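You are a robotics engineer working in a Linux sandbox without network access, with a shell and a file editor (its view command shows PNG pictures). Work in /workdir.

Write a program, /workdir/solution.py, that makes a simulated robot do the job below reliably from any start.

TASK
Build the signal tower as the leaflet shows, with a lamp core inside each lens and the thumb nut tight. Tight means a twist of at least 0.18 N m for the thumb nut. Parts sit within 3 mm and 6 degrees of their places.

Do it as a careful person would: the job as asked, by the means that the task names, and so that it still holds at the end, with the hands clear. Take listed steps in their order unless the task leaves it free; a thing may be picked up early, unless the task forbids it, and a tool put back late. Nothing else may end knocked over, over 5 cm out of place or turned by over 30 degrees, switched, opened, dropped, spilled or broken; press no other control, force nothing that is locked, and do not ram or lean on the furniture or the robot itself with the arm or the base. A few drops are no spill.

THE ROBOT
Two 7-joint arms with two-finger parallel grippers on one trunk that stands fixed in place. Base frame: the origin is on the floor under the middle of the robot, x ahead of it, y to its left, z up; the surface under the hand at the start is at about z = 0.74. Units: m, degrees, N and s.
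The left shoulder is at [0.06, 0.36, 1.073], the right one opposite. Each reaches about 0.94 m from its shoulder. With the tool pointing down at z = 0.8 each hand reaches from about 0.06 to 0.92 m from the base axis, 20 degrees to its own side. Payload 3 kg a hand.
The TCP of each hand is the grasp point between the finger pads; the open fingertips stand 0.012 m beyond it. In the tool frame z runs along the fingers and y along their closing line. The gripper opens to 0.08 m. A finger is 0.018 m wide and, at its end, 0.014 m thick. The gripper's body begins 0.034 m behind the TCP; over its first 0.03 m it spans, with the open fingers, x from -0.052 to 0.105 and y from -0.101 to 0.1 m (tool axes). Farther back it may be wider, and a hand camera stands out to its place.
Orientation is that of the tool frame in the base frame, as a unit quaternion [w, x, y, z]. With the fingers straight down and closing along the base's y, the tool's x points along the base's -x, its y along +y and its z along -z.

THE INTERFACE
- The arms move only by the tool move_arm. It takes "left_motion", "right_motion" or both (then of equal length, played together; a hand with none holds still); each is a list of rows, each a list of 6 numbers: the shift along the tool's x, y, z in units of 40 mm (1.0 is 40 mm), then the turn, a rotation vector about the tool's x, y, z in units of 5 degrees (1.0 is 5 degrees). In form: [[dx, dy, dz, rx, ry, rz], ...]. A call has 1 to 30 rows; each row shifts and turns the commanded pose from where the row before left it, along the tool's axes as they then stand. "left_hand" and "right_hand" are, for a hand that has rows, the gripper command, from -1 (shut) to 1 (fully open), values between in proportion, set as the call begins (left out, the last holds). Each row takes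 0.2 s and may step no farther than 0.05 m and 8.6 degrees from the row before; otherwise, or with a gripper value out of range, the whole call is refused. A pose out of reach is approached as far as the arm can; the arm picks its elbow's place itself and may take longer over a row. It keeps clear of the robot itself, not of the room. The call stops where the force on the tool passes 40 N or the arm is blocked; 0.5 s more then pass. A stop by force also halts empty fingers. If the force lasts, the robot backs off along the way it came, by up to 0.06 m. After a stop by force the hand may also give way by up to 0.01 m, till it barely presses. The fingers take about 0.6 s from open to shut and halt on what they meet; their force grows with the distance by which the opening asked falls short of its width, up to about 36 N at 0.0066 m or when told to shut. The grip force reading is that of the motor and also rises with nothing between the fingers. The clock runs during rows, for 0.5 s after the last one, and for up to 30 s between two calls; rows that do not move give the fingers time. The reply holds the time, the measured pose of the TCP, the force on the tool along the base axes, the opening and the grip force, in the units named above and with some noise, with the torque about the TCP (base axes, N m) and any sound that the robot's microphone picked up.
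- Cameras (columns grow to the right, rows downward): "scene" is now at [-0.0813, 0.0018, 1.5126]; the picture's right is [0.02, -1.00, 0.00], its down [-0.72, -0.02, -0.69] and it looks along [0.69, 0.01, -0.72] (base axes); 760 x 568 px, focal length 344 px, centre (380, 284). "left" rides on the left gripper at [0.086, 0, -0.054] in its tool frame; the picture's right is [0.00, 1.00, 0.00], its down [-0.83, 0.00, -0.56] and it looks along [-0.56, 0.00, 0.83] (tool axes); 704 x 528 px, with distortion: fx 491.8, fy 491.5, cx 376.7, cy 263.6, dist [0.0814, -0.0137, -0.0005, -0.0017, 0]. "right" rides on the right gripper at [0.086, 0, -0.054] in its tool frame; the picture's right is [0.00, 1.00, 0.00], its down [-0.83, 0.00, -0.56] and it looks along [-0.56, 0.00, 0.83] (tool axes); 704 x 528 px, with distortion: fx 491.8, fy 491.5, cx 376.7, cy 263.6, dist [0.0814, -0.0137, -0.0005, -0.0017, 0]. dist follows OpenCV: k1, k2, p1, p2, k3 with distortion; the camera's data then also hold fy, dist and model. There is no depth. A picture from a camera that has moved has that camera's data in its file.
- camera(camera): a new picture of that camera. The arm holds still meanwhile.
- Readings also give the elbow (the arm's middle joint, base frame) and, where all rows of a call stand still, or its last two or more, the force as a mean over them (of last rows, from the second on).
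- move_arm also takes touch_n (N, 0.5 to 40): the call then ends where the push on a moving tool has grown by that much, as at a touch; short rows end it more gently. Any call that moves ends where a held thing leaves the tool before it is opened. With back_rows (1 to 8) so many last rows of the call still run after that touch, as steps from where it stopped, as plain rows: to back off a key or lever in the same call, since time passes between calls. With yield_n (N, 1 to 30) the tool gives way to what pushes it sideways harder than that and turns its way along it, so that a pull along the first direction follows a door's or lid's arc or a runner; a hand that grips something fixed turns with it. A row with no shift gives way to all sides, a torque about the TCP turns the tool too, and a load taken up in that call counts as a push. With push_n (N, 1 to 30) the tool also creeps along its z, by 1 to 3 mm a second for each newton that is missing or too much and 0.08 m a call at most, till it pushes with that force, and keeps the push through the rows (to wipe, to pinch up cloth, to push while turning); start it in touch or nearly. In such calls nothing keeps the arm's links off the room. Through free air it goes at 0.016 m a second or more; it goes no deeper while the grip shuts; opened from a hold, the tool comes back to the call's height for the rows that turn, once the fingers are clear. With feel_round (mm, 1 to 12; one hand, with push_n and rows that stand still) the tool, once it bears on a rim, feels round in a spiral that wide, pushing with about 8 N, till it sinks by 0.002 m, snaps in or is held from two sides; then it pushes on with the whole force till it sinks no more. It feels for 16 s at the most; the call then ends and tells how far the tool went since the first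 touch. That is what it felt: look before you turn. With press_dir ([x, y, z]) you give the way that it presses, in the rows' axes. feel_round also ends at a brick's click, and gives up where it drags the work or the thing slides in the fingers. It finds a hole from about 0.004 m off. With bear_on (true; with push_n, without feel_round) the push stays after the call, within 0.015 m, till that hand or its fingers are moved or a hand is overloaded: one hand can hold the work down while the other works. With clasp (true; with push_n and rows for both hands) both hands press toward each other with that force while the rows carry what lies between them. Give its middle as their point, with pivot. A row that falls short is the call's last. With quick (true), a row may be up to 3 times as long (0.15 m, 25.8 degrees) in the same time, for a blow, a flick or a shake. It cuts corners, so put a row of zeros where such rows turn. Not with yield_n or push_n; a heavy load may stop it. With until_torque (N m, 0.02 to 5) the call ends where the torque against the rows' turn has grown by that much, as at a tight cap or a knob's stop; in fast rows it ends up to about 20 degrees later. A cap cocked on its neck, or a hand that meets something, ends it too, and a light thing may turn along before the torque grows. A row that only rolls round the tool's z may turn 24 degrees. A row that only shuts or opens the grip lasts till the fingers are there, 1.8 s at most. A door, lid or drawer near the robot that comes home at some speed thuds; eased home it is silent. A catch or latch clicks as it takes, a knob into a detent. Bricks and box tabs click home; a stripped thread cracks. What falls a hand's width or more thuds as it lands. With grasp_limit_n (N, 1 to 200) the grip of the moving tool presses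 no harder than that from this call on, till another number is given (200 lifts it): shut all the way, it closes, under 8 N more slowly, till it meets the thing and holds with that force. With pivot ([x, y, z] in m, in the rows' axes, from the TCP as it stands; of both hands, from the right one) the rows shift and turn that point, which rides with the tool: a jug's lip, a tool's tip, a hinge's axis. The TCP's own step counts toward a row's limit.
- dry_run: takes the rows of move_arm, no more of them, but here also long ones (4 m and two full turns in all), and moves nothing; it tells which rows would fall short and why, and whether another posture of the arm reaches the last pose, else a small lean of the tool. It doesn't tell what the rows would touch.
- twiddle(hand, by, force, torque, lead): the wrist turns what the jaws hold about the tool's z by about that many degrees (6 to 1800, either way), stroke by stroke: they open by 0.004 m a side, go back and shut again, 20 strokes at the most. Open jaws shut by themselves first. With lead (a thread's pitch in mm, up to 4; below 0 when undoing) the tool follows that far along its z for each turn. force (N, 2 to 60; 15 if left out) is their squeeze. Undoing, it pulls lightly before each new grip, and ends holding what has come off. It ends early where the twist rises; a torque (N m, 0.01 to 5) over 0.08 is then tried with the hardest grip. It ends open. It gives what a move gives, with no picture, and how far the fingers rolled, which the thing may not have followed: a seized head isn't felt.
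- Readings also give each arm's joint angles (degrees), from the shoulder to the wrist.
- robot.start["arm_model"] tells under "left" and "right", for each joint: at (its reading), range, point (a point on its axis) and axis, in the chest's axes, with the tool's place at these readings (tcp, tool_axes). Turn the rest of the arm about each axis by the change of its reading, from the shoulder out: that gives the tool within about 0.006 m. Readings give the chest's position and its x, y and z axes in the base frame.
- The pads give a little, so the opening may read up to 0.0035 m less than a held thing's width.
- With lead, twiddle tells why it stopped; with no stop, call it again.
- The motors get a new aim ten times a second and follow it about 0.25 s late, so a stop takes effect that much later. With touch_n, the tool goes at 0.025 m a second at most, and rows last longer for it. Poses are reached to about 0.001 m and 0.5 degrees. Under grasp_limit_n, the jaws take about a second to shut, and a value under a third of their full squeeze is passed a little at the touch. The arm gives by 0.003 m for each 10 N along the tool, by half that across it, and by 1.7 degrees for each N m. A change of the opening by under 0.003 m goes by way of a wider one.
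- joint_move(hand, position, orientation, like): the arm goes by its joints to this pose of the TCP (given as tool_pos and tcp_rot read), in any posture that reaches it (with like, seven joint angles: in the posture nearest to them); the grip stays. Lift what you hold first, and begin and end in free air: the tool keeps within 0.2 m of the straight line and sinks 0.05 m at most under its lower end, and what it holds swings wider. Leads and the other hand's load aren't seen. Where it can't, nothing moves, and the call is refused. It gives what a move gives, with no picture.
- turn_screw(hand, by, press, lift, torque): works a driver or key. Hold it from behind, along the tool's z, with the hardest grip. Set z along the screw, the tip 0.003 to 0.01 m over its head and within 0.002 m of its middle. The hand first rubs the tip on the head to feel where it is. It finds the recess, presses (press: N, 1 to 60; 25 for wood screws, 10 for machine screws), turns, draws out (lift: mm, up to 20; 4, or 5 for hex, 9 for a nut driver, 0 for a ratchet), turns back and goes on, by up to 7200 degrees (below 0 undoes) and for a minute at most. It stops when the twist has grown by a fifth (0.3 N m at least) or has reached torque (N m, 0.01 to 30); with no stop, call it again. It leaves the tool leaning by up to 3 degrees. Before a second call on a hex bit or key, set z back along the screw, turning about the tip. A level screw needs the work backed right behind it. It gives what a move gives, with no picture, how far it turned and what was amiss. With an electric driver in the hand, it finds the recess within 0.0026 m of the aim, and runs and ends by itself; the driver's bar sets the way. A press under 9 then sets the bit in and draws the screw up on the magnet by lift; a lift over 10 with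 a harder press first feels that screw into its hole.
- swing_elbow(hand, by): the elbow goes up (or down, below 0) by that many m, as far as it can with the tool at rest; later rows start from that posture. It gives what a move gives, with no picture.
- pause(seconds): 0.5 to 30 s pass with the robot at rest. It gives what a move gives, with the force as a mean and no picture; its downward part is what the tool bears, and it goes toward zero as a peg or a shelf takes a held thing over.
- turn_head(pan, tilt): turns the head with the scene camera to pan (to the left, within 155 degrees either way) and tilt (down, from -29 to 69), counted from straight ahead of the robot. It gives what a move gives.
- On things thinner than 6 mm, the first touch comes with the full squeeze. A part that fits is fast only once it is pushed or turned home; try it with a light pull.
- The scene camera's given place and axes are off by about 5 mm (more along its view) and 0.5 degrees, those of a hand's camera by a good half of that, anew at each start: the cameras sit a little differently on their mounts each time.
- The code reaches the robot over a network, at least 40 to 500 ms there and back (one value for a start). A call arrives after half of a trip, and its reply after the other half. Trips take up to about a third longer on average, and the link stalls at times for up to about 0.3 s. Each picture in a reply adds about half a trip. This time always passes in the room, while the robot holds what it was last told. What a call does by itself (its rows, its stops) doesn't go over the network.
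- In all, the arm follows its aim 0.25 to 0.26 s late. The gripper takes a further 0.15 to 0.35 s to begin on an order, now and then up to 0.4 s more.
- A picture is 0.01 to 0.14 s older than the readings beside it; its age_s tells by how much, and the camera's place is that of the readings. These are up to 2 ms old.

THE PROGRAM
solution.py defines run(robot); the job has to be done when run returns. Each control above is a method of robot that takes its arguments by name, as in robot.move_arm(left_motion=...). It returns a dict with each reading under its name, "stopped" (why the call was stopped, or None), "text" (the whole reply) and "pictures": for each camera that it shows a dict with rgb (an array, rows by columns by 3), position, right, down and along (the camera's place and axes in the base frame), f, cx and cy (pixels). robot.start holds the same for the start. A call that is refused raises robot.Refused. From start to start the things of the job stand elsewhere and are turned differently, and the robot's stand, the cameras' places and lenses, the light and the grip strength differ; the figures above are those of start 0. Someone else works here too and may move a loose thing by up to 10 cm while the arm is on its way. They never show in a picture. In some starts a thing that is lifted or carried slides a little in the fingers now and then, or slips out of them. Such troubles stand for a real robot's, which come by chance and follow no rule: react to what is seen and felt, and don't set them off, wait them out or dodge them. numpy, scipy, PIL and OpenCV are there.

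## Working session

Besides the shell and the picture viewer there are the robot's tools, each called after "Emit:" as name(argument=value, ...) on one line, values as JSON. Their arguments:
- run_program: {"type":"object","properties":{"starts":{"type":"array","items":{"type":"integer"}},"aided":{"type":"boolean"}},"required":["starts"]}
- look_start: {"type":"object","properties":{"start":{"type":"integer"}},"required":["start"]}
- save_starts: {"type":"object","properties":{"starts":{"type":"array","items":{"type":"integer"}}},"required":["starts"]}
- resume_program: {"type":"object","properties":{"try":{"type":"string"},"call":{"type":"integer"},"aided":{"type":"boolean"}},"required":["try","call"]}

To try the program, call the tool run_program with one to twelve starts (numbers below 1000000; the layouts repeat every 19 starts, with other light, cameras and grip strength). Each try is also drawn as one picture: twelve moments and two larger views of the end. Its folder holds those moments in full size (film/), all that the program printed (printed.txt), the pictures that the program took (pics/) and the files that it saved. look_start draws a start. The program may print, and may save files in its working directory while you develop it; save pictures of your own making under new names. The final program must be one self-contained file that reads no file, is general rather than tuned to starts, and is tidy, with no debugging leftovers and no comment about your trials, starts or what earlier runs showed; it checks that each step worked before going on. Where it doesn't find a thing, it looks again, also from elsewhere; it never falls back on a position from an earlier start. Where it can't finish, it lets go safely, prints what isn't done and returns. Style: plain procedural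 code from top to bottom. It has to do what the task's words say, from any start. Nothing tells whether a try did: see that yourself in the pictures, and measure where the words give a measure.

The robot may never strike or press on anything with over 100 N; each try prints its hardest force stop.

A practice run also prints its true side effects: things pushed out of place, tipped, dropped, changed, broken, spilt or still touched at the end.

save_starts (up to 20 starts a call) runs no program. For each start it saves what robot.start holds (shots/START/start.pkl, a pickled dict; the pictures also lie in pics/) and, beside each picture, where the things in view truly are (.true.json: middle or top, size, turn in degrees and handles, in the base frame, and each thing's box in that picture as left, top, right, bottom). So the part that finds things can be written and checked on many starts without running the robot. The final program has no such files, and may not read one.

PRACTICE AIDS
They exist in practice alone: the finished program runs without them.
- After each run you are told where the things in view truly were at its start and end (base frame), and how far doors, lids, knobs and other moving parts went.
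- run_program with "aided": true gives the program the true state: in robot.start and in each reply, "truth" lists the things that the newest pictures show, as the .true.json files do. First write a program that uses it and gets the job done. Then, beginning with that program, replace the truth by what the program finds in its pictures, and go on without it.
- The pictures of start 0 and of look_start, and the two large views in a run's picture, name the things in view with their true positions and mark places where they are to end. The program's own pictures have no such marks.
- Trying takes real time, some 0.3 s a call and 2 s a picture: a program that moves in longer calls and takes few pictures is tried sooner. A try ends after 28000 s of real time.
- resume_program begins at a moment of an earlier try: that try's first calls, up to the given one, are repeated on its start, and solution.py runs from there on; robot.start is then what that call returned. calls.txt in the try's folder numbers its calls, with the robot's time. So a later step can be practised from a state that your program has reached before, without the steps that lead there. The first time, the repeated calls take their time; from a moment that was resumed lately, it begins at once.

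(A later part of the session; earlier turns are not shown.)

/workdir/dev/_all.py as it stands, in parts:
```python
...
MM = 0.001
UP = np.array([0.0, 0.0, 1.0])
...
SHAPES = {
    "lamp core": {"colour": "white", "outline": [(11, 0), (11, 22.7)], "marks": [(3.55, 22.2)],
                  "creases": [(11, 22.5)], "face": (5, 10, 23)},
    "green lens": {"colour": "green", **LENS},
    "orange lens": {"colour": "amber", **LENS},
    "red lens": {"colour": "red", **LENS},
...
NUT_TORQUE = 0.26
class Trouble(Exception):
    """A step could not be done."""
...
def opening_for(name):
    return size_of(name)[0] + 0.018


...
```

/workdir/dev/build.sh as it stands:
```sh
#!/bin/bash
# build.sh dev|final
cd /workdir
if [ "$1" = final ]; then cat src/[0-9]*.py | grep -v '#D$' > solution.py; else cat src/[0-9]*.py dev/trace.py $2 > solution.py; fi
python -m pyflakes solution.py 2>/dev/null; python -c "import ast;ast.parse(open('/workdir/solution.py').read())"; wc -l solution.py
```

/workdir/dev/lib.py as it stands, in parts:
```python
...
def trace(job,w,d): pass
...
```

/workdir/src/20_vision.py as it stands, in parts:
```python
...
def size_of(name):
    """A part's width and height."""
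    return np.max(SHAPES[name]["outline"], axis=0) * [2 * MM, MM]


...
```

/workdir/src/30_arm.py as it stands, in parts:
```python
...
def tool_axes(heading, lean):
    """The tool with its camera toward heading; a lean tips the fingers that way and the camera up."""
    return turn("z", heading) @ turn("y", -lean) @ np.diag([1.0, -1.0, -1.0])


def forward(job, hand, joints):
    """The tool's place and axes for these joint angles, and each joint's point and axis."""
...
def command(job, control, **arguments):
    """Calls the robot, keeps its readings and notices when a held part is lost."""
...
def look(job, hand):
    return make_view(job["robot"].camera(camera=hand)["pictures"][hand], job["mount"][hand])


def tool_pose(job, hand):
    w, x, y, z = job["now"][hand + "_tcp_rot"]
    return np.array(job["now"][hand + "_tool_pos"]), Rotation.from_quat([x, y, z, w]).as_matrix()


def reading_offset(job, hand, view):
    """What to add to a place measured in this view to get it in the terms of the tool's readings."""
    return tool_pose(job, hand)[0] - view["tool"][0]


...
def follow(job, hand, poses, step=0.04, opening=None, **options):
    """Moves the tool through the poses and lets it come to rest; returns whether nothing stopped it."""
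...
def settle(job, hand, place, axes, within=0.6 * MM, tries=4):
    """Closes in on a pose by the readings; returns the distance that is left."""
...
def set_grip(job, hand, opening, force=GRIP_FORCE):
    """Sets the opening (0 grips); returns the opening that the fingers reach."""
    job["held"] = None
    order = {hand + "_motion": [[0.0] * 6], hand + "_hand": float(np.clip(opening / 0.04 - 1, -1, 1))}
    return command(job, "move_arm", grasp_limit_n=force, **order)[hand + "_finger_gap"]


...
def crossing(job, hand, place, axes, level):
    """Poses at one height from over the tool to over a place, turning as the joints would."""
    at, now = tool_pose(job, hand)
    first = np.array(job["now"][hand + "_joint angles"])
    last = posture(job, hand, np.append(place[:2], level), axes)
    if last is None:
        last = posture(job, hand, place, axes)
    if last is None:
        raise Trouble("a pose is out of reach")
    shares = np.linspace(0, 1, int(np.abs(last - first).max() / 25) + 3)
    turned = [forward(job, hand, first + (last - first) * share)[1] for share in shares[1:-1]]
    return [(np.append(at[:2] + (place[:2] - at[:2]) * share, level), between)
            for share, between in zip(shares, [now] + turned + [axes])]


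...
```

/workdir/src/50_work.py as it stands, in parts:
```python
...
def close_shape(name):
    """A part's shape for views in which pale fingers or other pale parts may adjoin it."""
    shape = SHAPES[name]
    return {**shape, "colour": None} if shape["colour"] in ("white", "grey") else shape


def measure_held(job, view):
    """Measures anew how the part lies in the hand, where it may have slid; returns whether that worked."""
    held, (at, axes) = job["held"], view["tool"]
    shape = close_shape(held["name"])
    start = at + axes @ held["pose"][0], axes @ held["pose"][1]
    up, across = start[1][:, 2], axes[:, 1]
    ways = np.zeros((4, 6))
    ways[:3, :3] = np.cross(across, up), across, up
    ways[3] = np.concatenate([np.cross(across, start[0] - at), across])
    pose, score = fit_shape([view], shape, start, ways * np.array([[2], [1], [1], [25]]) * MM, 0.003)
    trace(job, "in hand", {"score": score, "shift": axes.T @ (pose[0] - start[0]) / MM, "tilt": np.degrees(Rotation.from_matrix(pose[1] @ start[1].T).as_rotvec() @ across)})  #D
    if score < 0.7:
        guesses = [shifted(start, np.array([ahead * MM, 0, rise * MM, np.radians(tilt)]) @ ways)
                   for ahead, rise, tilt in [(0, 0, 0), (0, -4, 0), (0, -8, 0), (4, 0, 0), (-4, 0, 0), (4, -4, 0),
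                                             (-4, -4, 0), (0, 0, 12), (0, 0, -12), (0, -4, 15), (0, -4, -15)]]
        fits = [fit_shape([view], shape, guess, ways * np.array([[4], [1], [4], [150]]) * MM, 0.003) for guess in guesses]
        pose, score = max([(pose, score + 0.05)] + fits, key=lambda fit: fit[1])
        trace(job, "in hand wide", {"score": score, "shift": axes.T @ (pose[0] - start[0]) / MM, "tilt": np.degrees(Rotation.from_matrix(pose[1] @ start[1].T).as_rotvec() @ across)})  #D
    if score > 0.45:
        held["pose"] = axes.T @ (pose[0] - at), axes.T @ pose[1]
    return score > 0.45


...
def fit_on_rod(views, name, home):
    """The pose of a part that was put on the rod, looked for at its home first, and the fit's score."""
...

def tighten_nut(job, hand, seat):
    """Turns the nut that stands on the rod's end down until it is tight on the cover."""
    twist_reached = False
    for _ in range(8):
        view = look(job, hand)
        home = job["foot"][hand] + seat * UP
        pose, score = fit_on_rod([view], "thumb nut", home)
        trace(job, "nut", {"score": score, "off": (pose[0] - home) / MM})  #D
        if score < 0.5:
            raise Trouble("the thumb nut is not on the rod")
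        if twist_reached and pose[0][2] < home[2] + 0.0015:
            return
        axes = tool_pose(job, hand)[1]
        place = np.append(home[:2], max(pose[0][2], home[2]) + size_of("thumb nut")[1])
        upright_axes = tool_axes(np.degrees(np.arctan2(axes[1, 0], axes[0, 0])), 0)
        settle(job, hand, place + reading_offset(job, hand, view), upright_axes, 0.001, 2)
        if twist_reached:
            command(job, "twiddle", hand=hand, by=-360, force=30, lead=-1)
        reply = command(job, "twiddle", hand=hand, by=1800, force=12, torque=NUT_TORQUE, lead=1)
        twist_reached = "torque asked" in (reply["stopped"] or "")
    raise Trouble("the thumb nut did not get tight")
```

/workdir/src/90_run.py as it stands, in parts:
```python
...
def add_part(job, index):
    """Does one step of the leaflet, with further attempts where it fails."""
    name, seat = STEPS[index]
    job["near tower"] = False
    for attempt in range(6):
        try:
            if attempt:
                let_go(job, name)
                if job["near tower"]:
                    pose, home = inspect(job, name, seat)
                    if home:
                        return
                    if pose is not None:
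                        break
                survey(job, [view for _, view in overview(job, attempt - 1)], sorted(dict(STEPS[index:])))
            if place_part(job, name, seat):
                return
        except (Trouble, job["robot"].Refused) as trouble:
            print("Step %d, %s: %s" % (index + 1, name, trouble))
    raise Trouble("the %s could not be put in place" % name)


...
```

```bash
cd /workdir && python - <<'E'
p='src/50_work.py'; s=open(p).read()
s=s.replace('''    """A part's shape for views in which pale fingers or other pale parts may adjoin it."""
    shape = SHAPES[name]
    return''','''    """A part's shape in the hand or on the rod, where other pale things may adjoin it."""
    shape = SHAPES[name]
    return''')
s=s.replace('''    shape = close_shape(held["name"])
''','''    shape = {**close_shape(held["name"]), "bore": [(22.3, 0)] * held["name"].endswith("lens")}
''')
s=s.replace('''        pose, score = max([(pose, score + 0.05)] + fits, key=lambda fit: fit[1])''','''        pose, score = max([(pose, score)] + [fit for fit in fits if fit[1] > score + 0.12], key=lambda fit: fit[1])''')
s=s[:s.index('def tighten_nut')]+'''def face_nut(job, hand, seat):
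    """Looks at the nut on the rod and centres the open fingers on it; returns how far it has yet to go down."""
    view, home = look(job, hand), job["foot"][hand] + seat * UP
    pose, score = fit_on_rod([view], "thumb nut", home)
    trace(job, "nut", {"score": score, "off": (pose[0] - home) / MM})  #D
    if score < 0.5:
        raise Trouble("the thumb nut is not on the rod")
    above = max(0.0, pose[0][2] - home[2])
    place = home + UP * (above + size_of("thumb nut")[1]) + reading_offset(job, hand, view)
    axes = tool_pose(job, hand)[1]
    heading, unwind = np.degrees(np.arctan2(axes[1, 0], axes[0, 0])), max(0, -50 - job["now"][hand + "_joint angles"][6])
    follow(job, hand, [(place, tool_axes(heading + unwind * share, 0)) for share in (0.5, 1)])
    settle(job, hand, place, tool_axes(heading + unwind, 0), 0.001, 2)
    return above


def twist_nut(job, hand):
    """Turns the nut on in small steps with the hardest grip; returns the greatest twist that it bore."""
    set_grip(job, hand, 0, 200)
    rest, most = np.mean([command(job, "pause", seconds=0.5)[hand + "_torque"][2] for _ in range(2)]), 0.0
    for _ in range(20):
        rows = [[0, 0, 0, 0, 0, 0.25]] * 4 + [[0] * 6] * 3
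        reply = command(job, "move_arm", **{hand + "_motion": rows}, until_torque=NUT_TORQUE)
        most = max(most, abs(reply[hand + "_torque"][2] - rest))
        if most > NUT_TORQUE:
            break
    set_grip(job, hand, opening_for("thumb nut"))
    return most


def tighten_nut(job, hand, seat):
    """Turns the nut that stands on the rod's end down until it is tight on the cover."""
    above = face_nut(job, hand, seat)
    for _ in range(7):
        twist = 0.0
        if above > 0.0002:
            by = min(1800, 360 * above / MM + 120)
            stopped = command(job, "twiddle", hand=hand, by=by, force=25, torque=0.07, lead=1)["stopped"]
            above = face_nut(job, hand, seat)
            if not stopped and above > 0.0002:
                continue
        twist = twist_nut(job, hand)
        above = face_nut(job, hand, seat)
        if twist > 0.2 and above < 0.0015:
            return
        if twist > 0.2:
            command(job, "twiddle", hand=hand, by=-360, force=40, lead=-1)
        above = max(above, 0.0003)
    raise Trouble("the thumb nut did not get tight")
'''
open(p,'w').write(s)
p='src/30_arm.py'; s=open(p).read()
s=s.replace('''    turned = [forward(job, hand, first + (last - first) * share)[1] for share in shares[1:-1]]
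    return [(np.append(at[:2] + (place[:2] - at[:2]) * share, level), between)
            for share, between in zip(shares, [now] + turned + [axes])]
''','''    poses = [(at, now)] + [forward(job, hand, first + (last - first) * share)[:2] for share in shares[1:-1]]
    return [(np.append(point[:2], level), turned) for point, turned in poses + [(place, axes)]]
''')
open(p,'w').write(s)
p='src/90_run.py'; s=open(p).read()
s=s.replace("for attempt in range(6):","for attempt in range(4):")
open(p,'w').write(s)
E
dev/build.sh dev
```

```text
1241 solution.py
```

Emit:
run_program(starts=[4,6,7,8,9,10,11,12,13,14,15,18])

```text
start 4: the program ran to its end; ended at 355 s after 172 calls; force stops 0; side effects: none; picture: runs/011_start4/film.png
truly, at the start (base frame, m): lamp core middle [0.601, 0.238, 0.752], turned 154.0 degrees; green lens middle [0.756, 0.008, 0.755], turned -102.0 degrees; divider disc middle [0.582, -0.184, 0.747], turned -156.0 degrees; lamp core middle [0.719, 0.371, 0.752], turned -150.0 degrees; orange lens middle [0.695, 0.277, 0.755], turned 144.0 degrees; divider disc middle [0.722, 0.436, 0.747], turned 84.0 degrees; lamp core middle [0.784, 0.076, 0.752], turned 132.0 degrees; red lens middle [0.614, 0.145, 0.755], turned 36.0 degrees; buzzer middle [0.622, -0.048, 0.752], turned 5.0 degrees; top cover middle [0.59, 0.43, 0.747], turned 112.0 degrees; thumb nut middle [0.551, 0.06, 0.748], turned 164.0 degrees; black lead middle [0.621, 0.544, 0.743]; black plug middle [0.733, 0.517, 0.747], turned -90.0 degrees
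truly, at the end (base frame, m): green lens middle [0.698, 0.125, 0.79], turned -81.0 degrees; divider disc middle [0.698, 0.125, 0.809], turned -134.0 degrees; orange lens middle [0.698, 0.125, 0.828], turned 136.0 degrees; divider disc middle [0.698, 0.125, 0.847], turned 56.0 degrees; lamp core middle [0.784, 0.076, 0.752], turned 132.0 degrees; red lens middle [0.614, 0.145, 0.755], turned 36.0 degrees; buzzer middle [0.622, -0.048, 0.752], turned 5.0 degrees; top cover middle [0.59, 0.43, 0.747], turned 112.0 degrees; thumb nut middle [0.551, 0.06, 0.748], turned 164.0 degrees; grey t-shirt middle [0.565, -0.492, 0.75]; black lead middle [0.621, 0.544, 0.743]; white lead middle [0.621, 0.652, 0.743]; black plug middle [0.733, 0.517, 0.747], turned -90.0 degrees; black plug middle [0.733, 0.571, 0.747], turned -90.0 degrees
0.02 q=[1, 12, -12, 96, 0, 87, -10] {'grasp_limit_n': 20.0, 'left_hand': 0.995}  
   321.4 move l n=2 p=[619.1, 463.9, 1108.5] hd=-180 ln=14.8 gap=79.8 F=[-0.5, -0.5, 0.0] T=-0.01 q=[1, 12, -12, 96, 0, 87, -10]   
   323.9 move r n=9 p=[459.9, -357.0, 1080.5] hd=180 ln=0.2 gap=79.8 F=[0.0, 0.4, -1.1] T=0.01 q=[4, -26, -4, 144, -1, 63, 2]   
   326.1 move l n=7 p=[460.5, 482.2, 1079.8] hd=180 ln=0.2 gap=79.8 F=[0.5, 0.6, -0.3] T=0.01 q=[-3, -23, -13, 141, -6, 62, -13]   
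   328.8 move l n=9 p=[434.3, 253.7, 1109.2] hd=180 ln=0.0 gap=79.8 F=[0.6, -0.1, -1.0] T=0.01 q=[9, -30, 6, 142, 3, 68, 13] {'left_hand': 1.0}  
   331.0 move r n=6 p=[435.4, -206.5, 1108.4] hd=180 ln=-0.2 gap=79.8 F=[-0.7, -0.6, 0.8] T=0.05 q=[12, -27, 9, 140, 4, 66, 18] {'right_hand': 1.0}  
   333.8 move l n=7 p=[621.3, 254.4, 1109.5] hd=180 ln=14.9 gap=79.8 F=[-0.1, -0.4, -0.1] T=0.02 q=[6, 12, 4, 95, 2, 88, 10] {'left_hand': 1.0}  
   336.4 move r n=7 p=[620.0, -206.0, 1108.0] hd=180 ln=15.1 gap=79.8 F=[-0.1, 0.1, -0.6] T=-0.02 q=[9, 14, 6, 93, 2, 88, 15] {'right_hand': 1.0}  
 336.4 STOCK name=top cover place=[0.59, 0.43, 0.738] seen={'top cover': [0.99, 0.97]}
 336.4 STOCK name=thumb nut place=[0.552, 0.06, 0.738] seen={'thumb nut': [0.97, 0.88, 0.88]}
 336.4 STOCK name=red lens place=[0.616, 0.144, 0.737] seen={'red lens': [0.94, 0.86]}
 336.4 STOCK name=lamp core place=[0.786, 0.075, 0.739] seen={'lamp core': [0.93, 0.9, 0.87]}
 336.4 STOCK name=buzzer place=[0.623, -0.049, 0.739] seen={'buzzer': [0.9, 0.88, 0.81, 0.55]}
Step 7, lamp core: no lamp core was found where a hand can take it
Not done: the lamp core could not be put in place
   346.8 move r n=1 p=[619.6, -205.8, 1108.3] hd=180 ln=14.9 gap=79.8 F=[-0.7, -0.1, -0.5] T=0.04 q=[9, 14, 6, 93, 2, 88, 15] {'grasp_limit_n': 20.0, 'right_hand': 0.995}  
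   347.9 move r n=2 p=[619.6, -205.8, 1108.3] hd=180 ln=14.9 gap=79.8 F=[0.4, -0.2, -0.4] T=-0.01 q=[9, 14, 6, 93, 2, 88, 15]   
   348.8 move l n=1 p=[621.4, 254.7, 1109.5] hd=180 ln=14.9 gap=79.8 F=[0.3, 0.1, 0.1] T=0.02 q=[6, 12, 4, 95, 2, 88, 10] {'grasp_limit_n': 20.0, 'left_hand': 0.995}  
   349.9 move l n=2 p=[621.4, 254.7, 1109.5] hd=180 ln=14.9 gap=79.8 F=[0.0, -0.3, -0.4] T=0.0 q=[6, 12, 4, 95, 2, 88, 10]   
   352.5 move r n=9 p=[460.2, -358.7, 1079.2] hd=-180 ln=0.1 gap=79.8 F=[-1.5, 0.3, -0.2] T=0.01 q=[2, -26, -2, 144, -1, 62, 0]   
   355.3 move l n=10 p=[458.8, 481.8, 1078.7] hd=180 ln=0.1 gap=79.8 F=[0.0, -0.3, -0.5] T=-0.01 q=[-7, -23, -9, 141, -4, 62, -14]

start 6: the program ran to its end; ended at 355 s after 174 calls; force stops 0; side effects: none; picture: runs/011_start6/film.png
truly, at the start (base frame, m): lamp core middle [0.684, 0.333, 0.752], turned -169.0 degrees; green lens middle [0.669, -0.126, 0.755], turned -142.0 degrees; divider disc middle [0.555, 0.015, 0.747], turned -80.0 degrees; lamp core middle [0.846, 0.384, 0.752], turned 86.0 degrees; orange lens middle [0.688, 0.448, 0.755], turned -112.0 degrees; divider disc middle [0.508, 0.106, 0.747], turned 169.0 degrees; lamp core middle [0.623, 0.042, 0.752], turned 98.0 degrees; red lens middle [0.658, 0.267, 0.755], turned 103.0 degrees; buzzer middle [0.507, -0.068, 0.752], turned 29.0 degrees; top cover middle [0.565, 0.274, 0.747], turned 85.0 degrees; thumb nut middle [0.761, -0.117, 0.748], turned -22.0 degrees
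truly, at the end (base frame, m): green lens middle [0.648, 0.125, 0.79], turned -152.0 degrees; divider disc middle [0.648, 0.126, 0.847], turned -70.0 degrees; lamp core middle [0.846, 0.384, 0.752], turned 86.0 degrees; orange lens middle [0.648, 0.126, 0.828], turned 58.0 degrees; divider disc middle [0.648, 0.125, 0.809], turned 178.0 degrees; red lens middle [0.658, 0.267, 0.755], turned 103.0 degrees; buzzer middle [0.507, -0.068, 0.752], turned 29.0 degrees; top cover middle [0.565, 0.274, 0.747], turned 85.0 degrees; thumb nut middle [0.761, -0.117, 0.748], turned -22.0 degrees; black lead middle [0.571, 0.544, 0.743]; grey t-shirt middle [0.515, -0.492, 0.75]; white lead middle [0.571, 0.652, 0.743]; black plug middle [0.683, 0.517, 0.747], turned -90.0 degrees; black plug middle [0.683, 0.571, 0.747], turned -90.0 degrees; white plug middle [0.683, 0.625, 0.747], turned -90.0 degrees; white plug middle [0.683, 0.679, 0.747], turned -90.0 degrees
.995}  
   319.7 move l n=2 p=[619.5, 464.6, 1111.1] hd=180 ln=15.1 gap=79.8 F=[-0.1, 0.0, 0.5] T=0.03 q=[4, 12, -15, 95, 0, 88, -12]   
   322.0 move l n=7 p=[459.3, 483.7, 1080.8] hd=-180 ln=-0.2 gap=79.8 F=[0.0, -0.5, -0.3] T=-0.03 q=[-1, -24, -15, 141, -7, 62, -11]   
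   324.6 move r n=9 p=[459.6, -356.5, 1078.2] hd=-180 ln=0.1 gap=79.8 F=[-0.3, -0.5, 0.4] T=0.01 q=[-3, -26, 3, 144, 1, 62, -1]   
   327.2 move l n=9 p=[435.7, 251.3, 1108.0] hd=180 ln=-0.0 gap=79.8 F=[0.1, 0.0, 1.2] T=0.0 q=[11, -29, 4, 142, 3, 67, 14] {'left_hand': 1.0}  
   329.5 move r n=6 p=[435.8, -206.5, 1110.8] hd=-180 ln=-0.3 gap=79.8 F=[0.2, -1.0, -0.1] T=0.0 q=[6, -28, 15, 140, 8, 67, 16] {'right_hand': 1.0}  
   332.0 move l n=7 p=[617.9, 254.1, 1111.2] hd=180 ln=15.1 gap=79.8 F=[-0.1, -0.8, -0.1] T=-0.01 q=[8, 12, 2, 95, 2, 88, 10] {'left_hand': 1.0}  
   334.6 move r n=7 p=[621.8, -208.2, 1111.1] hd=180 ln=15.1 gap=79.8 F=[-0.3, -0.1, -0.1] T=0.01 q=[3, 14, 12, 92, 1, 88, 15] {'right_hand': 1.0}  
 334.6 STOCK name=top cover place=[0.566, 0.274, 0.74] seen={'top cover': [1.0, 0.99]}
 334.6 STOCK name=thumb nut place=[0.762, -0.118, 0.739] seen={'thumb nut': [0.98, 0.91, 0.91]}
 334.6 STOCK name=lamp core place=[0.847, 0.385, 0.74] seen={'lamp core': [0.96, 0.95]}
 334.6 STOCK name=red lens place=[0.66, 0.267, 0.738] seen={'red lens': [0.95, 0.82]}
 334.6 STOCK name=buzzer place=[0.509, -0.068, 0.738] seen={'buzzer': [0.91, 0.89]}
 334.6 STOCK name=lamp core place=[0.789, 0.05, 0.74] seen={'lamp core': [0.63]}
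Step 7, lamp core: no lamp core was found where a hand can take it
Not done: the lamp core could not be put in place
   346.4 move r n=1 p=[621.5, -208.1, 1111.4] hd=180 ln=14.9 gap=79.8 F=[-0.7, 0.8, -0.7] T=-0.01 q=[3, 14, 12, 92, 1, 88, 15] {'grasp_limit_n': 20.0, 'right_hand': 0.995}  
   347.6 move r n=2 p=[621.5, -208.1, 1111.4] hd=180 ln=14.9 gap=79.8 F=[-0.6, -0.4, 0.1] T=0.01 q=[3, 14, 12, 92, 1, 88, 15]   
   348.5 move l n=1 p=[617.4, 253.9, 1111.1] hd=180 ln=15.1 gap=79.8 F=[0.3, -0.1, 0.1] T=0.03 q=[8, 12, 2, 95, 2, 88, 10] {'grasp_limit_n': 20.0, 'left_hand': 0.995}  
   349.6 move l n=2 p=[617.4, 254.0, 1111.1] hd=180 ln=15.1 gap=79.8 F=[0.5, -0.4, 1.2] T=-0.01 q=[8, 12, 2, 95, 2, 88, 10]   
   352.3 move l n=10 p=[460.1, 484.1, 1080.7] hd=-180 ln=-0.2 gap=79.8 F=[0.1, -0.1, -0.3] T=0.02 q=[-5, -23, -11, 141, -5, 62, -13]   
   354.9 move r n=9 p=[459.5, -356.9, 1082.6] hd=-180 ln=0.1 gap=79.8 F=[0.6, 0.4, -0.2] T=-0.04 q=[-3, -26, 4, 144, 2, 63, -1]

start 7: the program ran to its end; ended at 727 s after 275 calls; force stops 0; side effects: none; picture: runs/011_start7/film.png
truly, at the start (base frame, m): lamp core middle [0.727, 0.027, 0.752], turned 32.0 degrees; green lens middle [0.497, -0.11, 0.755], turned 109.0 degrees; divider disc middle [0.607, -0.166, 0.747], turned 119.0 degrees; lamp core middle [0.499, 0.339, 0.752], turned -130.0 degrees; orange lens middle [0.501, 0.091, 0.755], turned 109.0 degrees; divider disc middle [0.607, 0.298, 0.747], turned 119.0 degrees; lamp core middle [0.684, 0.208, 0.752], turned -18.0 degrees; red lens middle [0.614, -0.283, 0.755], turned 8.0 degrees; buzzer middle [0.614, -0.049, 0.752], turned 31.0 degrees; top cover middle [0.606, 0.164, 0.747], turned -168.0 degrees; thumb nut middle [0.707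, -0.177, 0.748], turned 99.0 degrees; leaflet middle [0.849, 0.133, 0.883], turned -93.0 degrees
truly, at the end (base frame, m): lamp core middle [0.648, 0.075, 0.865], turned 99.0 degrees; green lens middle [0.648, 0.075, 0.79], turned -41.0 degrees; divider disc middle [0.647, 0.075, 0.809], turned 140.0 degrees; orange lens middle [0.648, 0.076, 0.828], turned -52.0 degrees; divider disc middle [0.648, 0.075, 0.847], turned 65.0 degrees; red lens middle [0.648, 0.075, 0.865], turned 51.0 degrees; buzzer middle [0.648, 0.074, 0.89], turned 32.0 degrees; top cover middle [0.648, 0.074, 0.909], turned -56.0 degrees; thumb nut middle [0.648, 0.075, 0.924], turned 32.0 degrees; black lead middle [0.571, 0.494, 0.743]; grey t-shirt middle [0.515, -0.542, 0.75]; white lead middle [0.571, 0.602, 0.743]; black plug middle [0.683, 0.467, 0.747], turned -90.0 degrees; black plug middle [0.683, 0.521, 0.747], turned -90.0 degrees; white plug middle [0.682, 0.575, 0.747], turned -90.0 degrees; white plug middle [0.682, 0.629, 0.747], turned -90.0 degrees
in row 3 (right hand): the torque grew by the amount asked; the commanded pose is now the measured one 
   713.2 move r n=7 p=[647.9, 75.2, 932.9] hd=-100 ln=-0.0 gap=24.3 F=[1.3, 1.8, 0.0] T=-0.18 q=[32, 41, 6, 79, -5, 60, -41] {'until_torque': 0.26} STOP stopped in row 3 (right hand): the torque grew by the amount asked; the commanded pose is now the measured one 
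   714.3 move r n=7 p=[647.9, 75.2, 932.9] hd=-101 ln=-0.0 gap=24.3 F=[-1.1, 0.1, 1.6] T=-0.1 q=[32, 41, 6, 79, -5, 60, -40] {'until_torque': 0.26} STOP stopped in row 3 (right hand): the torque grew by the amount asked; the commanded pose is now the measured one 
   715.4 move r n=7 p=[647.9, 75.2, 932.9] hd=-101 ln=-0.0 gap=24.3 F=[-1.4, -0.8, 2.0] T=-0.1 q=[32, 41, 6, 79, -5, 60, -40] {'until_torque': 0.26} STOP stopped in row 3 (right hand): the torque grew by the amount asked; the commanded pose is now the measured one 
   716.5 move r n=7 p=[647.9, 75.2, 932.9] hd=-102 ln=-0.0 gap=24.3 F=[1.2, 1.1, -0.8] T=-0.14 q=[32, 41, 6, 79, -4, 60, -39] {'until_torque': 0.26} STOP stopped in row 3 (right hand): the torque grew by the amount asked; the commanded pose is now the measured one 
   717.6 move r n=7 p=[647.9, 75.2, 932.9] hd=-103 ln=0.1 gap=24.3 F=[-1.2, -0.3, 0.9] T=-0.1 q=[32, 41, 6, 79, -4, 60, -38] {'until_torque': 0.26} STOP stopped in row 3 (right hand): the torque grew by the amount asked; the commanded pose is now the measured one 
   718.6 move r n=7 p=[647.9, 75.2, 932.9] hd=-104 ln=0.1 gap=24.3 F=[1.1, 1.0, -0.6] T=-0.21 q=[32, 41, 6, 79, -4, 60, -38] {'until_torque': 0.26} STOP stopped in row 3 (right hand): the torque grew by the amount asked; the commanded pose is now the measured one 
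   719.7 move r n=1 p=[647.9, 75.2, 932.8] hd=-104 ln=0.1 gap=43.4 F=[-0.5, -0.7, -0.6] T=-0.01 q=[32, 41, 6, 79, -4, 60, -38] {'grasp_limit_n': 20.0, 'right_hand': 0.08}  
 719.7 NUT score=0.675 off=[-0.487, 0.181, 0.083]
   721.2 move r n=3 p=[648.0, 75.1, 931.9] hd=-104 ln=0.1 gap=43.4 F=[-0.4, -0.8, 0.1] T=-0.01 q=[32, 41, 6, 79, -4, 60, -38]   
 721.2 SETTLED tries=0 left=[0.363, 0.382, 0.841]
   722.2 move r n=2 p=[649.0, 76.0, 962.8] hd=-104 ln=0.1 gap=43.4 F=[-0.5, 0.6, 0.1] T=0.01 q=[32, 39, 6, 77, -4, 64, -38]   
 722.2 ROD shift=[0.152, 0.221, -0.03] points=[70, 0, 0] agree=[0.73, 0.0, 0.0]
 722.2 SEAT score=0.731 off=[-0.231, 0.321, -0.053] tilt=1.393
   727.1 move r n=19 p=[457.5, -383.8, 1080.5] hd=180 ln=0.0 gap=43.4 F=[-0.1, 0.2, 0.0] T=0.01 q=[10, -27, -12, 144, -6, 63, 2]

start 8: the program ran to its end; ended at 920 s after 333 calls; force stops 0; side effects: none; picture: runs/011_start8/film.png
truly, at the start (base frame, m): lamp core middle [0.493, 0.081, 0.752], turned 43.0 degrees; green lens middle [0.568, 0.144, 0.755], turned -165.0 degrees; divider disc middle [0.64, -0.098, 0.747], turned -108.0 degrees; lamp core middle [0.672, 0.316, 0.752], turned 142.0 degrees; orange lens middle [0.765, 0.494, 0.755], turned -52.0 degrees; divider disc middle [0.58, 0.362, 0.747], turned -64.0 degrees; lamp core middle [0.719, 0.246, 0.752], turned 160.0 degrees; red lens middle [0.648, 0.045, 0.755], turned 57.0 degrees; buzzer middle [0.557, -0.072, 0.752], turned -145.0 degrees; top cover middle [0.596, 0.257, 0.747], turned 44.0 degrees; thumb nut middle [0.678, -0.024, 0.748], turned -34.0 degrees; black lead middle [0.571, 0.594, 0.743]
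truly, at the end (base frame, m): green lens middle [0.648, 0.175, 0.79], turned -45.0 degrees; divider disc middle [0.648, 0.175, 0.809], turned -108.0 degrees; orange lens middle [0.647, 0.175, 0.828], turned 158.0 degrees; divider disc middle [0.647, 0.175, 0.847], turned -112.0 degrees; red lens middle [0.648, 0.175, 0.865], turned 99.0 degrees; buzzer middle [0.649, 0.175, 0.89], turned -126.0 degrees; top cover middle [0.649, 0.175, 0.909], turned 22.0 degrees; thumb nut middle [0.648, 0.175, 0.924], turned -134.0 degrees; grey t-shirt middle [0.515, -0.442, 0.75]; black lead middle [0.571, 0.594, 0.743]; white lead middle [0.571, 0.702, 0.743]; black plug middle [0.683, 0.567, 0.747], turned -90.0 degrees; black plug middle [0.682, 0.621, 0.747], turned -90.0 degrees; white plug middle [0.682, 0.675, 0.747], turned -90.0 degrees
, 2.8] T=-0.19 q=[-1, 22, 19, 112, -9, 48, -65] {'until_torque': 0.26} STOP stopped in row 3 (left hand): the torque grew by the amount asked; the commanded pose is now the measured one 
   896.7 move l n=7 p=[648.0, 175.7, 932.2] hd=91 ln=-0.3 gap=24.7 F=[1.3, -0.4, 0.0] T=-0.11 q=[-1, 22, 19, 112, -9, 48, -66] {'until_torque': 0.26} STOP stopped in row 3 (left hand): the torque grew by the amount asked; the commanded pose is now the measured one 
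   897.9 move l n=7 p=[648.0, 175.6, 932.2] hd=90 ln=-0.3 gap=24.7 F=[0.8, 0.1, -0.2] T=-0.23 q=[-1, 22, 19, 112, -9, 48, -66] {'until_torque': 0.26} STOP stopped in row 3 (left hand): the torque grew by the amount asked; the commanded pose is now the measured one 
   899.0 move l n=7 p=[648.0, 175.7, 932.2] hd=90 ln=-0.2 gap=24.7 F=[-1.9, 0.9, 2.1] T=-0.14 q=[-1, 22, 19, 112, -9, 48, -66] {'until_torque': 0.26} STOP stopped in row 2 (left hand): the torque grew by the amount asked; the commanded pose is now the measured one 
   900.1 move l n=7 p=[648.0, 175.6, 932.2] hd=90 ln=-0.3 gap=24.7 F=[1.9, -0.3, -0.1] T=-0.07 q=[-1, 22, 19, 112, -9, 48, -67] {'until_torque': 0.26} STOP stopped in row 3 (left hand): the torque grew by the amount asked; the commanded pose is now the measured one 
   901.5 move l n=1 p=[648.0, 175.6, 932.2] hd=90 ln=-0.3 gap=43.4 F=[0.4, -0.3, -0.1] T=-0.03 q=[-1, 22, 19, 112, -9, 48, -67] {'grasp_limit_n': 20.0, 'left_hand': 0.08}  
 901.5 NUT score=0.712 off=[0.34, -0.161, 0.214]
   903.7 move l n=5 p=[648.1, 175.3, 931.7] hd=107 ln=-0.1 gap=43.4 F=[0.7, 0.3, 1.0] T=-0.01 q=[2, 22, 17, 112, -8, 48, -50]   
 903.7 SETTLED tries=0 left=[-0.392, 0.037, -0.068]
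Step 11, thumb nut: the thumb nut did not get tight
   904.6 move l n=1 p=[648.1, 175.4, 931.7] hd=107 ln=-0.1 gap=43.4 F=[0.9, 0.5, 0.1] T=-0.03 q=[2, 22, 17, 112, -8, 48, -51] {'grasp_limit_n': 20.0, 'left_hand': 0.085}  
   906.0 move l n=3 p=[647.7, 175.4, 978.5] hd=107 ln=0.0 gap=43.4 F=[-0.1, -0.3, 0.4] T=-0.01 q=[1, 18, 18, 110, -6, 53, -52]   
   911.0 move l n=19 p=[639.5, 175.3, 979.5] hd=0 ln=0.2 gap=79.7 F=[0.7, -0.4, -0.1] T=0.01 q=[-11, 18, 31, 112, -12, 53, -154] {'left_hand': 1.0}  
   914.9 move l n=13 p=[645.9, 167.6, 979.6] hd=80 ln=-0.2 gap=79.7 F=[0.4, -0.6, -0.8] T=0.01 q=[-1, 18, 21, 110, -8, 54, -77] {'left_hand': 1.0}  
 914.9 SEAT score=0.817 off=[0.086, -0.176, 0.11] tilt=0.33
   919.6 move l n=17 p=[459.4, 507.6, 1080.7] hd=180 ln=-0.0 gap=79.7 F=[-0.4, -0.7, 0.2] T=0.0 q=[-20, -22, 0, 140, 0, 62, -20]

start 9: the program ran to its end; ended at 420 s after 209 calls; force stops 0; side effects: none; picture: runs/011_start9/film.png
truly, at the start (base frame, m): lamp core middle [0.611, 0.419, 0.752], turned -171.0 degrees; green lens middle [0.678, -0.095, 0.755], turned 63.0 degrees; divider disc middle [0.708, 0.02, 0.747], turned -20.0 degrees; lamp core middle [0.574, -0.038, 0.752], turned 35.0 degrees; orange lens middle [0.605, 0.268, 0.755], turned 133.0 degrees; divider disc middle [0.555, 0.355, 0.747], turned 57.0 degrees; lamp core middle [0.764, 0.358, 0.752], turned 86.0 degrees; red lens middle [0.799, 0.06, 0.755], turned 8.0 degrees; buzzer middle [0.781, 0.201, 0.752], turned 45.0 degrees; top cover middle [0.633, 0.152, 0.747], turned 51.0 degrees; thumb nut middle [0.555, 0.126, 0.748], turned -153.0 degrees; black lead middle [0.621, 0.544, 0.743]; black plug middle [0.733, 0.517, 0.747], turned -90.0 degrees
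truly, at the end (base frame, m): lamp core middle [0.698, 0.126, 0.866], turned 131.0 degrees; green lens middle [0.698, 0.125, 0.79], turned 54.0 degrees; divider disc middle [0.698, 0.125, 0.809], turned 37.0 degrees; orange lens middle [0.698, 0.125, 0.828], turned -179.0 degrees; divider disc middle [0.698, 0.125, 0.847], turned -18.0 degrees; red lens middle [0.799, 0.06, 0.755], turned 8.0 degrees; buzzer middle [0.781, 0.201, 0.752], turned 45.0 degrees; top cover middle [0.633, 0.152, 0.747], turned 51.0 degrees; thumb nut middle [0.555, 0.126, 0.748], turned -153.0 degrees; grey t-shirt middle [0.565, -0.492, 0.75]; black lead middle [0.621, 0.544, 0.743]; white lead middle [0.621, 0.652, 0.743]; black plug middle [0.733, 0.517, 0.747], turned -90.0 degrees; black plug middle [0.733, 0.571, 0.747], turned -90.0 degrees
 or arm so far: 37 N', 'stops so far: 3']
   406.1 join l n=0 p=[801.9, 61.4, 981.1] hd=170 ln=-15.0 gap=68.2 F=[0.4, -0.1, -0.3] T=0.0 q=[52, 54, -47, 69, 39, 57, -4] {'hand': 'left', 'position': [0.8014, 0.0611, 0.981], 'orientation': [0.13, 0.086, 0.988, -0.011], 'like': [53.355577555544976, 55.26083571926025, -50.0, 68.95235474262327, 42.54539815766116, 58.21882415095172, -5.473776405446529]}  ['hardest press of base, trunk or arm so far: 37 N', 'stops so far: 3']
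   408.1 move l n=7 p=[800.6, 61.1, 808.5] hd=170 ln=-14.9 gap=68.2 F=[0.2, 0.0, 0.9] T=0.0 q=[48, 67, -39, 68, 45, 44, -6]   ['hardest press of base, trunk or arm so far: 37 N', 'stops so far: 3']
 408.1 LAST LOOK moved=[-1.15, 0.011, 0.031] scores=[0.83]
 408.1 SETTLED tries=0 left=[-0.896, -1.037, -4.306]
   410.8 move l n=3 p=[800.3, 56.8, 770.8] hd=170 ln=-15.5 gap=68.2 F=[-1.0, -0.9, -0.8] T=-0.01 q=[46, 71, -37, 66, 45, 41, -6] {'touch_n': 5}  ['the left wrist leant on something, up to 17 N', 'hardest press of base, trunk or arm so far: 37 N', 'stops so far: 3']
   411.8 move l n=2 p=[801.9, 56.0, 772.1] hd=170 ln=-16.2 gap=68.2 F=[0.1, -0.9, 0.7] T=0.01 q=[46, 71, -36, 66, 45, 40, -6]   ['the left wrist leant on something, up to 36 N', 'hardest press of base, trunk or arm so far: 37 N', 'stops so far: 3']
   412.7 move l n=2 p=[802.4, 54.7, 772.6] hd=169 ln=-16.4 gap=68.2 F=[0.7, 0.5, 1.2] T=0.0 q=[46, 71, -36, 66, 45, 40, -7]  STOP stopped in row 2 (left hand): the arm was blocked (hand on something outside); the commanded pose is now the m ['the left wrist leant on something, up to 40 N', 'hardest press of base, trunk or arm so far: 37 N', 'stops so far: 4']
Step 8, red lens: the left hand met something
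Not done: the red lens could not be put in place
   413.5 move l n=1 p=[802.4, 54.9, 772.5] hd=169 ln=-16.4 gap=68.2 F=[0.0, 0.7, 0.1] T=0.01 q=[46, 71, -36, 66, 45, 39, -7] {'grasp_limit_n': 20.0, 'left_hand': 0.705}  ['the left wrist leant on something, up to 10 N', 'hardest press of base, trunk or arm so far: 37 N', 'stops so far: 4']
   415.5 move l n=7 p=[802.3, 56.2, 979.2] hd=169 ln=-16.3 gap=68.2 F=[-0.1, 0.5, -0.7] T=0.03 q=[51, 53, -44, 70, 38, 55, -4]   ['the left wrist leant on something, up to 9 N', 'hardest press of base, trunk or arm so far: 37 N', 'stops so far: 4']
   420.4 move l n=20 p=[459.7, 482.5, 1080.3] hd=-180 ln=0.1 gap=68.2 F=[1.0, -0.1, -0.8] T=0.01 q=[37, -35, -48, 140, -28, 68, 6]   ['hardest press of base, trunk or arm so far: 37 N', 'stops so far: 4']

start 10: the program ran to its end; ended at 990 s after 330 calls; force stops 0; side effects: none; picture: runs/011_start10/film.png
truly, at the start (base frame, m): lamp core middle [0.54, -0.12, 0.752], turned 76.0 degrees; green lens middle [0.632, -0.146, 0.755], turned 178.0 degrees; divider disc middle [0.733, -0.213, 0.747], turned -154.0 degrees; lamp core middle [0.562, 0.302, 0.752], turned -134.0 degrees; orange lens middle [0.553, 0.19, 0.755], turned 45.0 degrees; divider disc middle [0.689, 0.069, 0.747], turned 100.0 degrees; lamp core middle [0.543, -0.203, 0.752], turned 41.0 degrees; red lens middle [0.541, -0.006, 0.755], turned -94.0 degrees; buzzer middle [0.588, 0.08, 0.752], turned -14.0 degrees; top cover middle [0.669, 0.194, 0.747], turned -34.0 degrees; thumb nut middle [0.73, -0.005, 0.748], turned 121.0 degrees; black plug middle [0.683, 0.367, 0.747], turned -90.0 degrees; black lead middle [0.571, 0.394, 0.743]; black plug middle [0.683, 0.421, 0.747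], turned -90.0 degrees; leaflet middle [0.875, -0.021, 0.883], turned -90.0 degrees; white plug middle [0.683, 0.475, 0.747], turned -90.0 degrees
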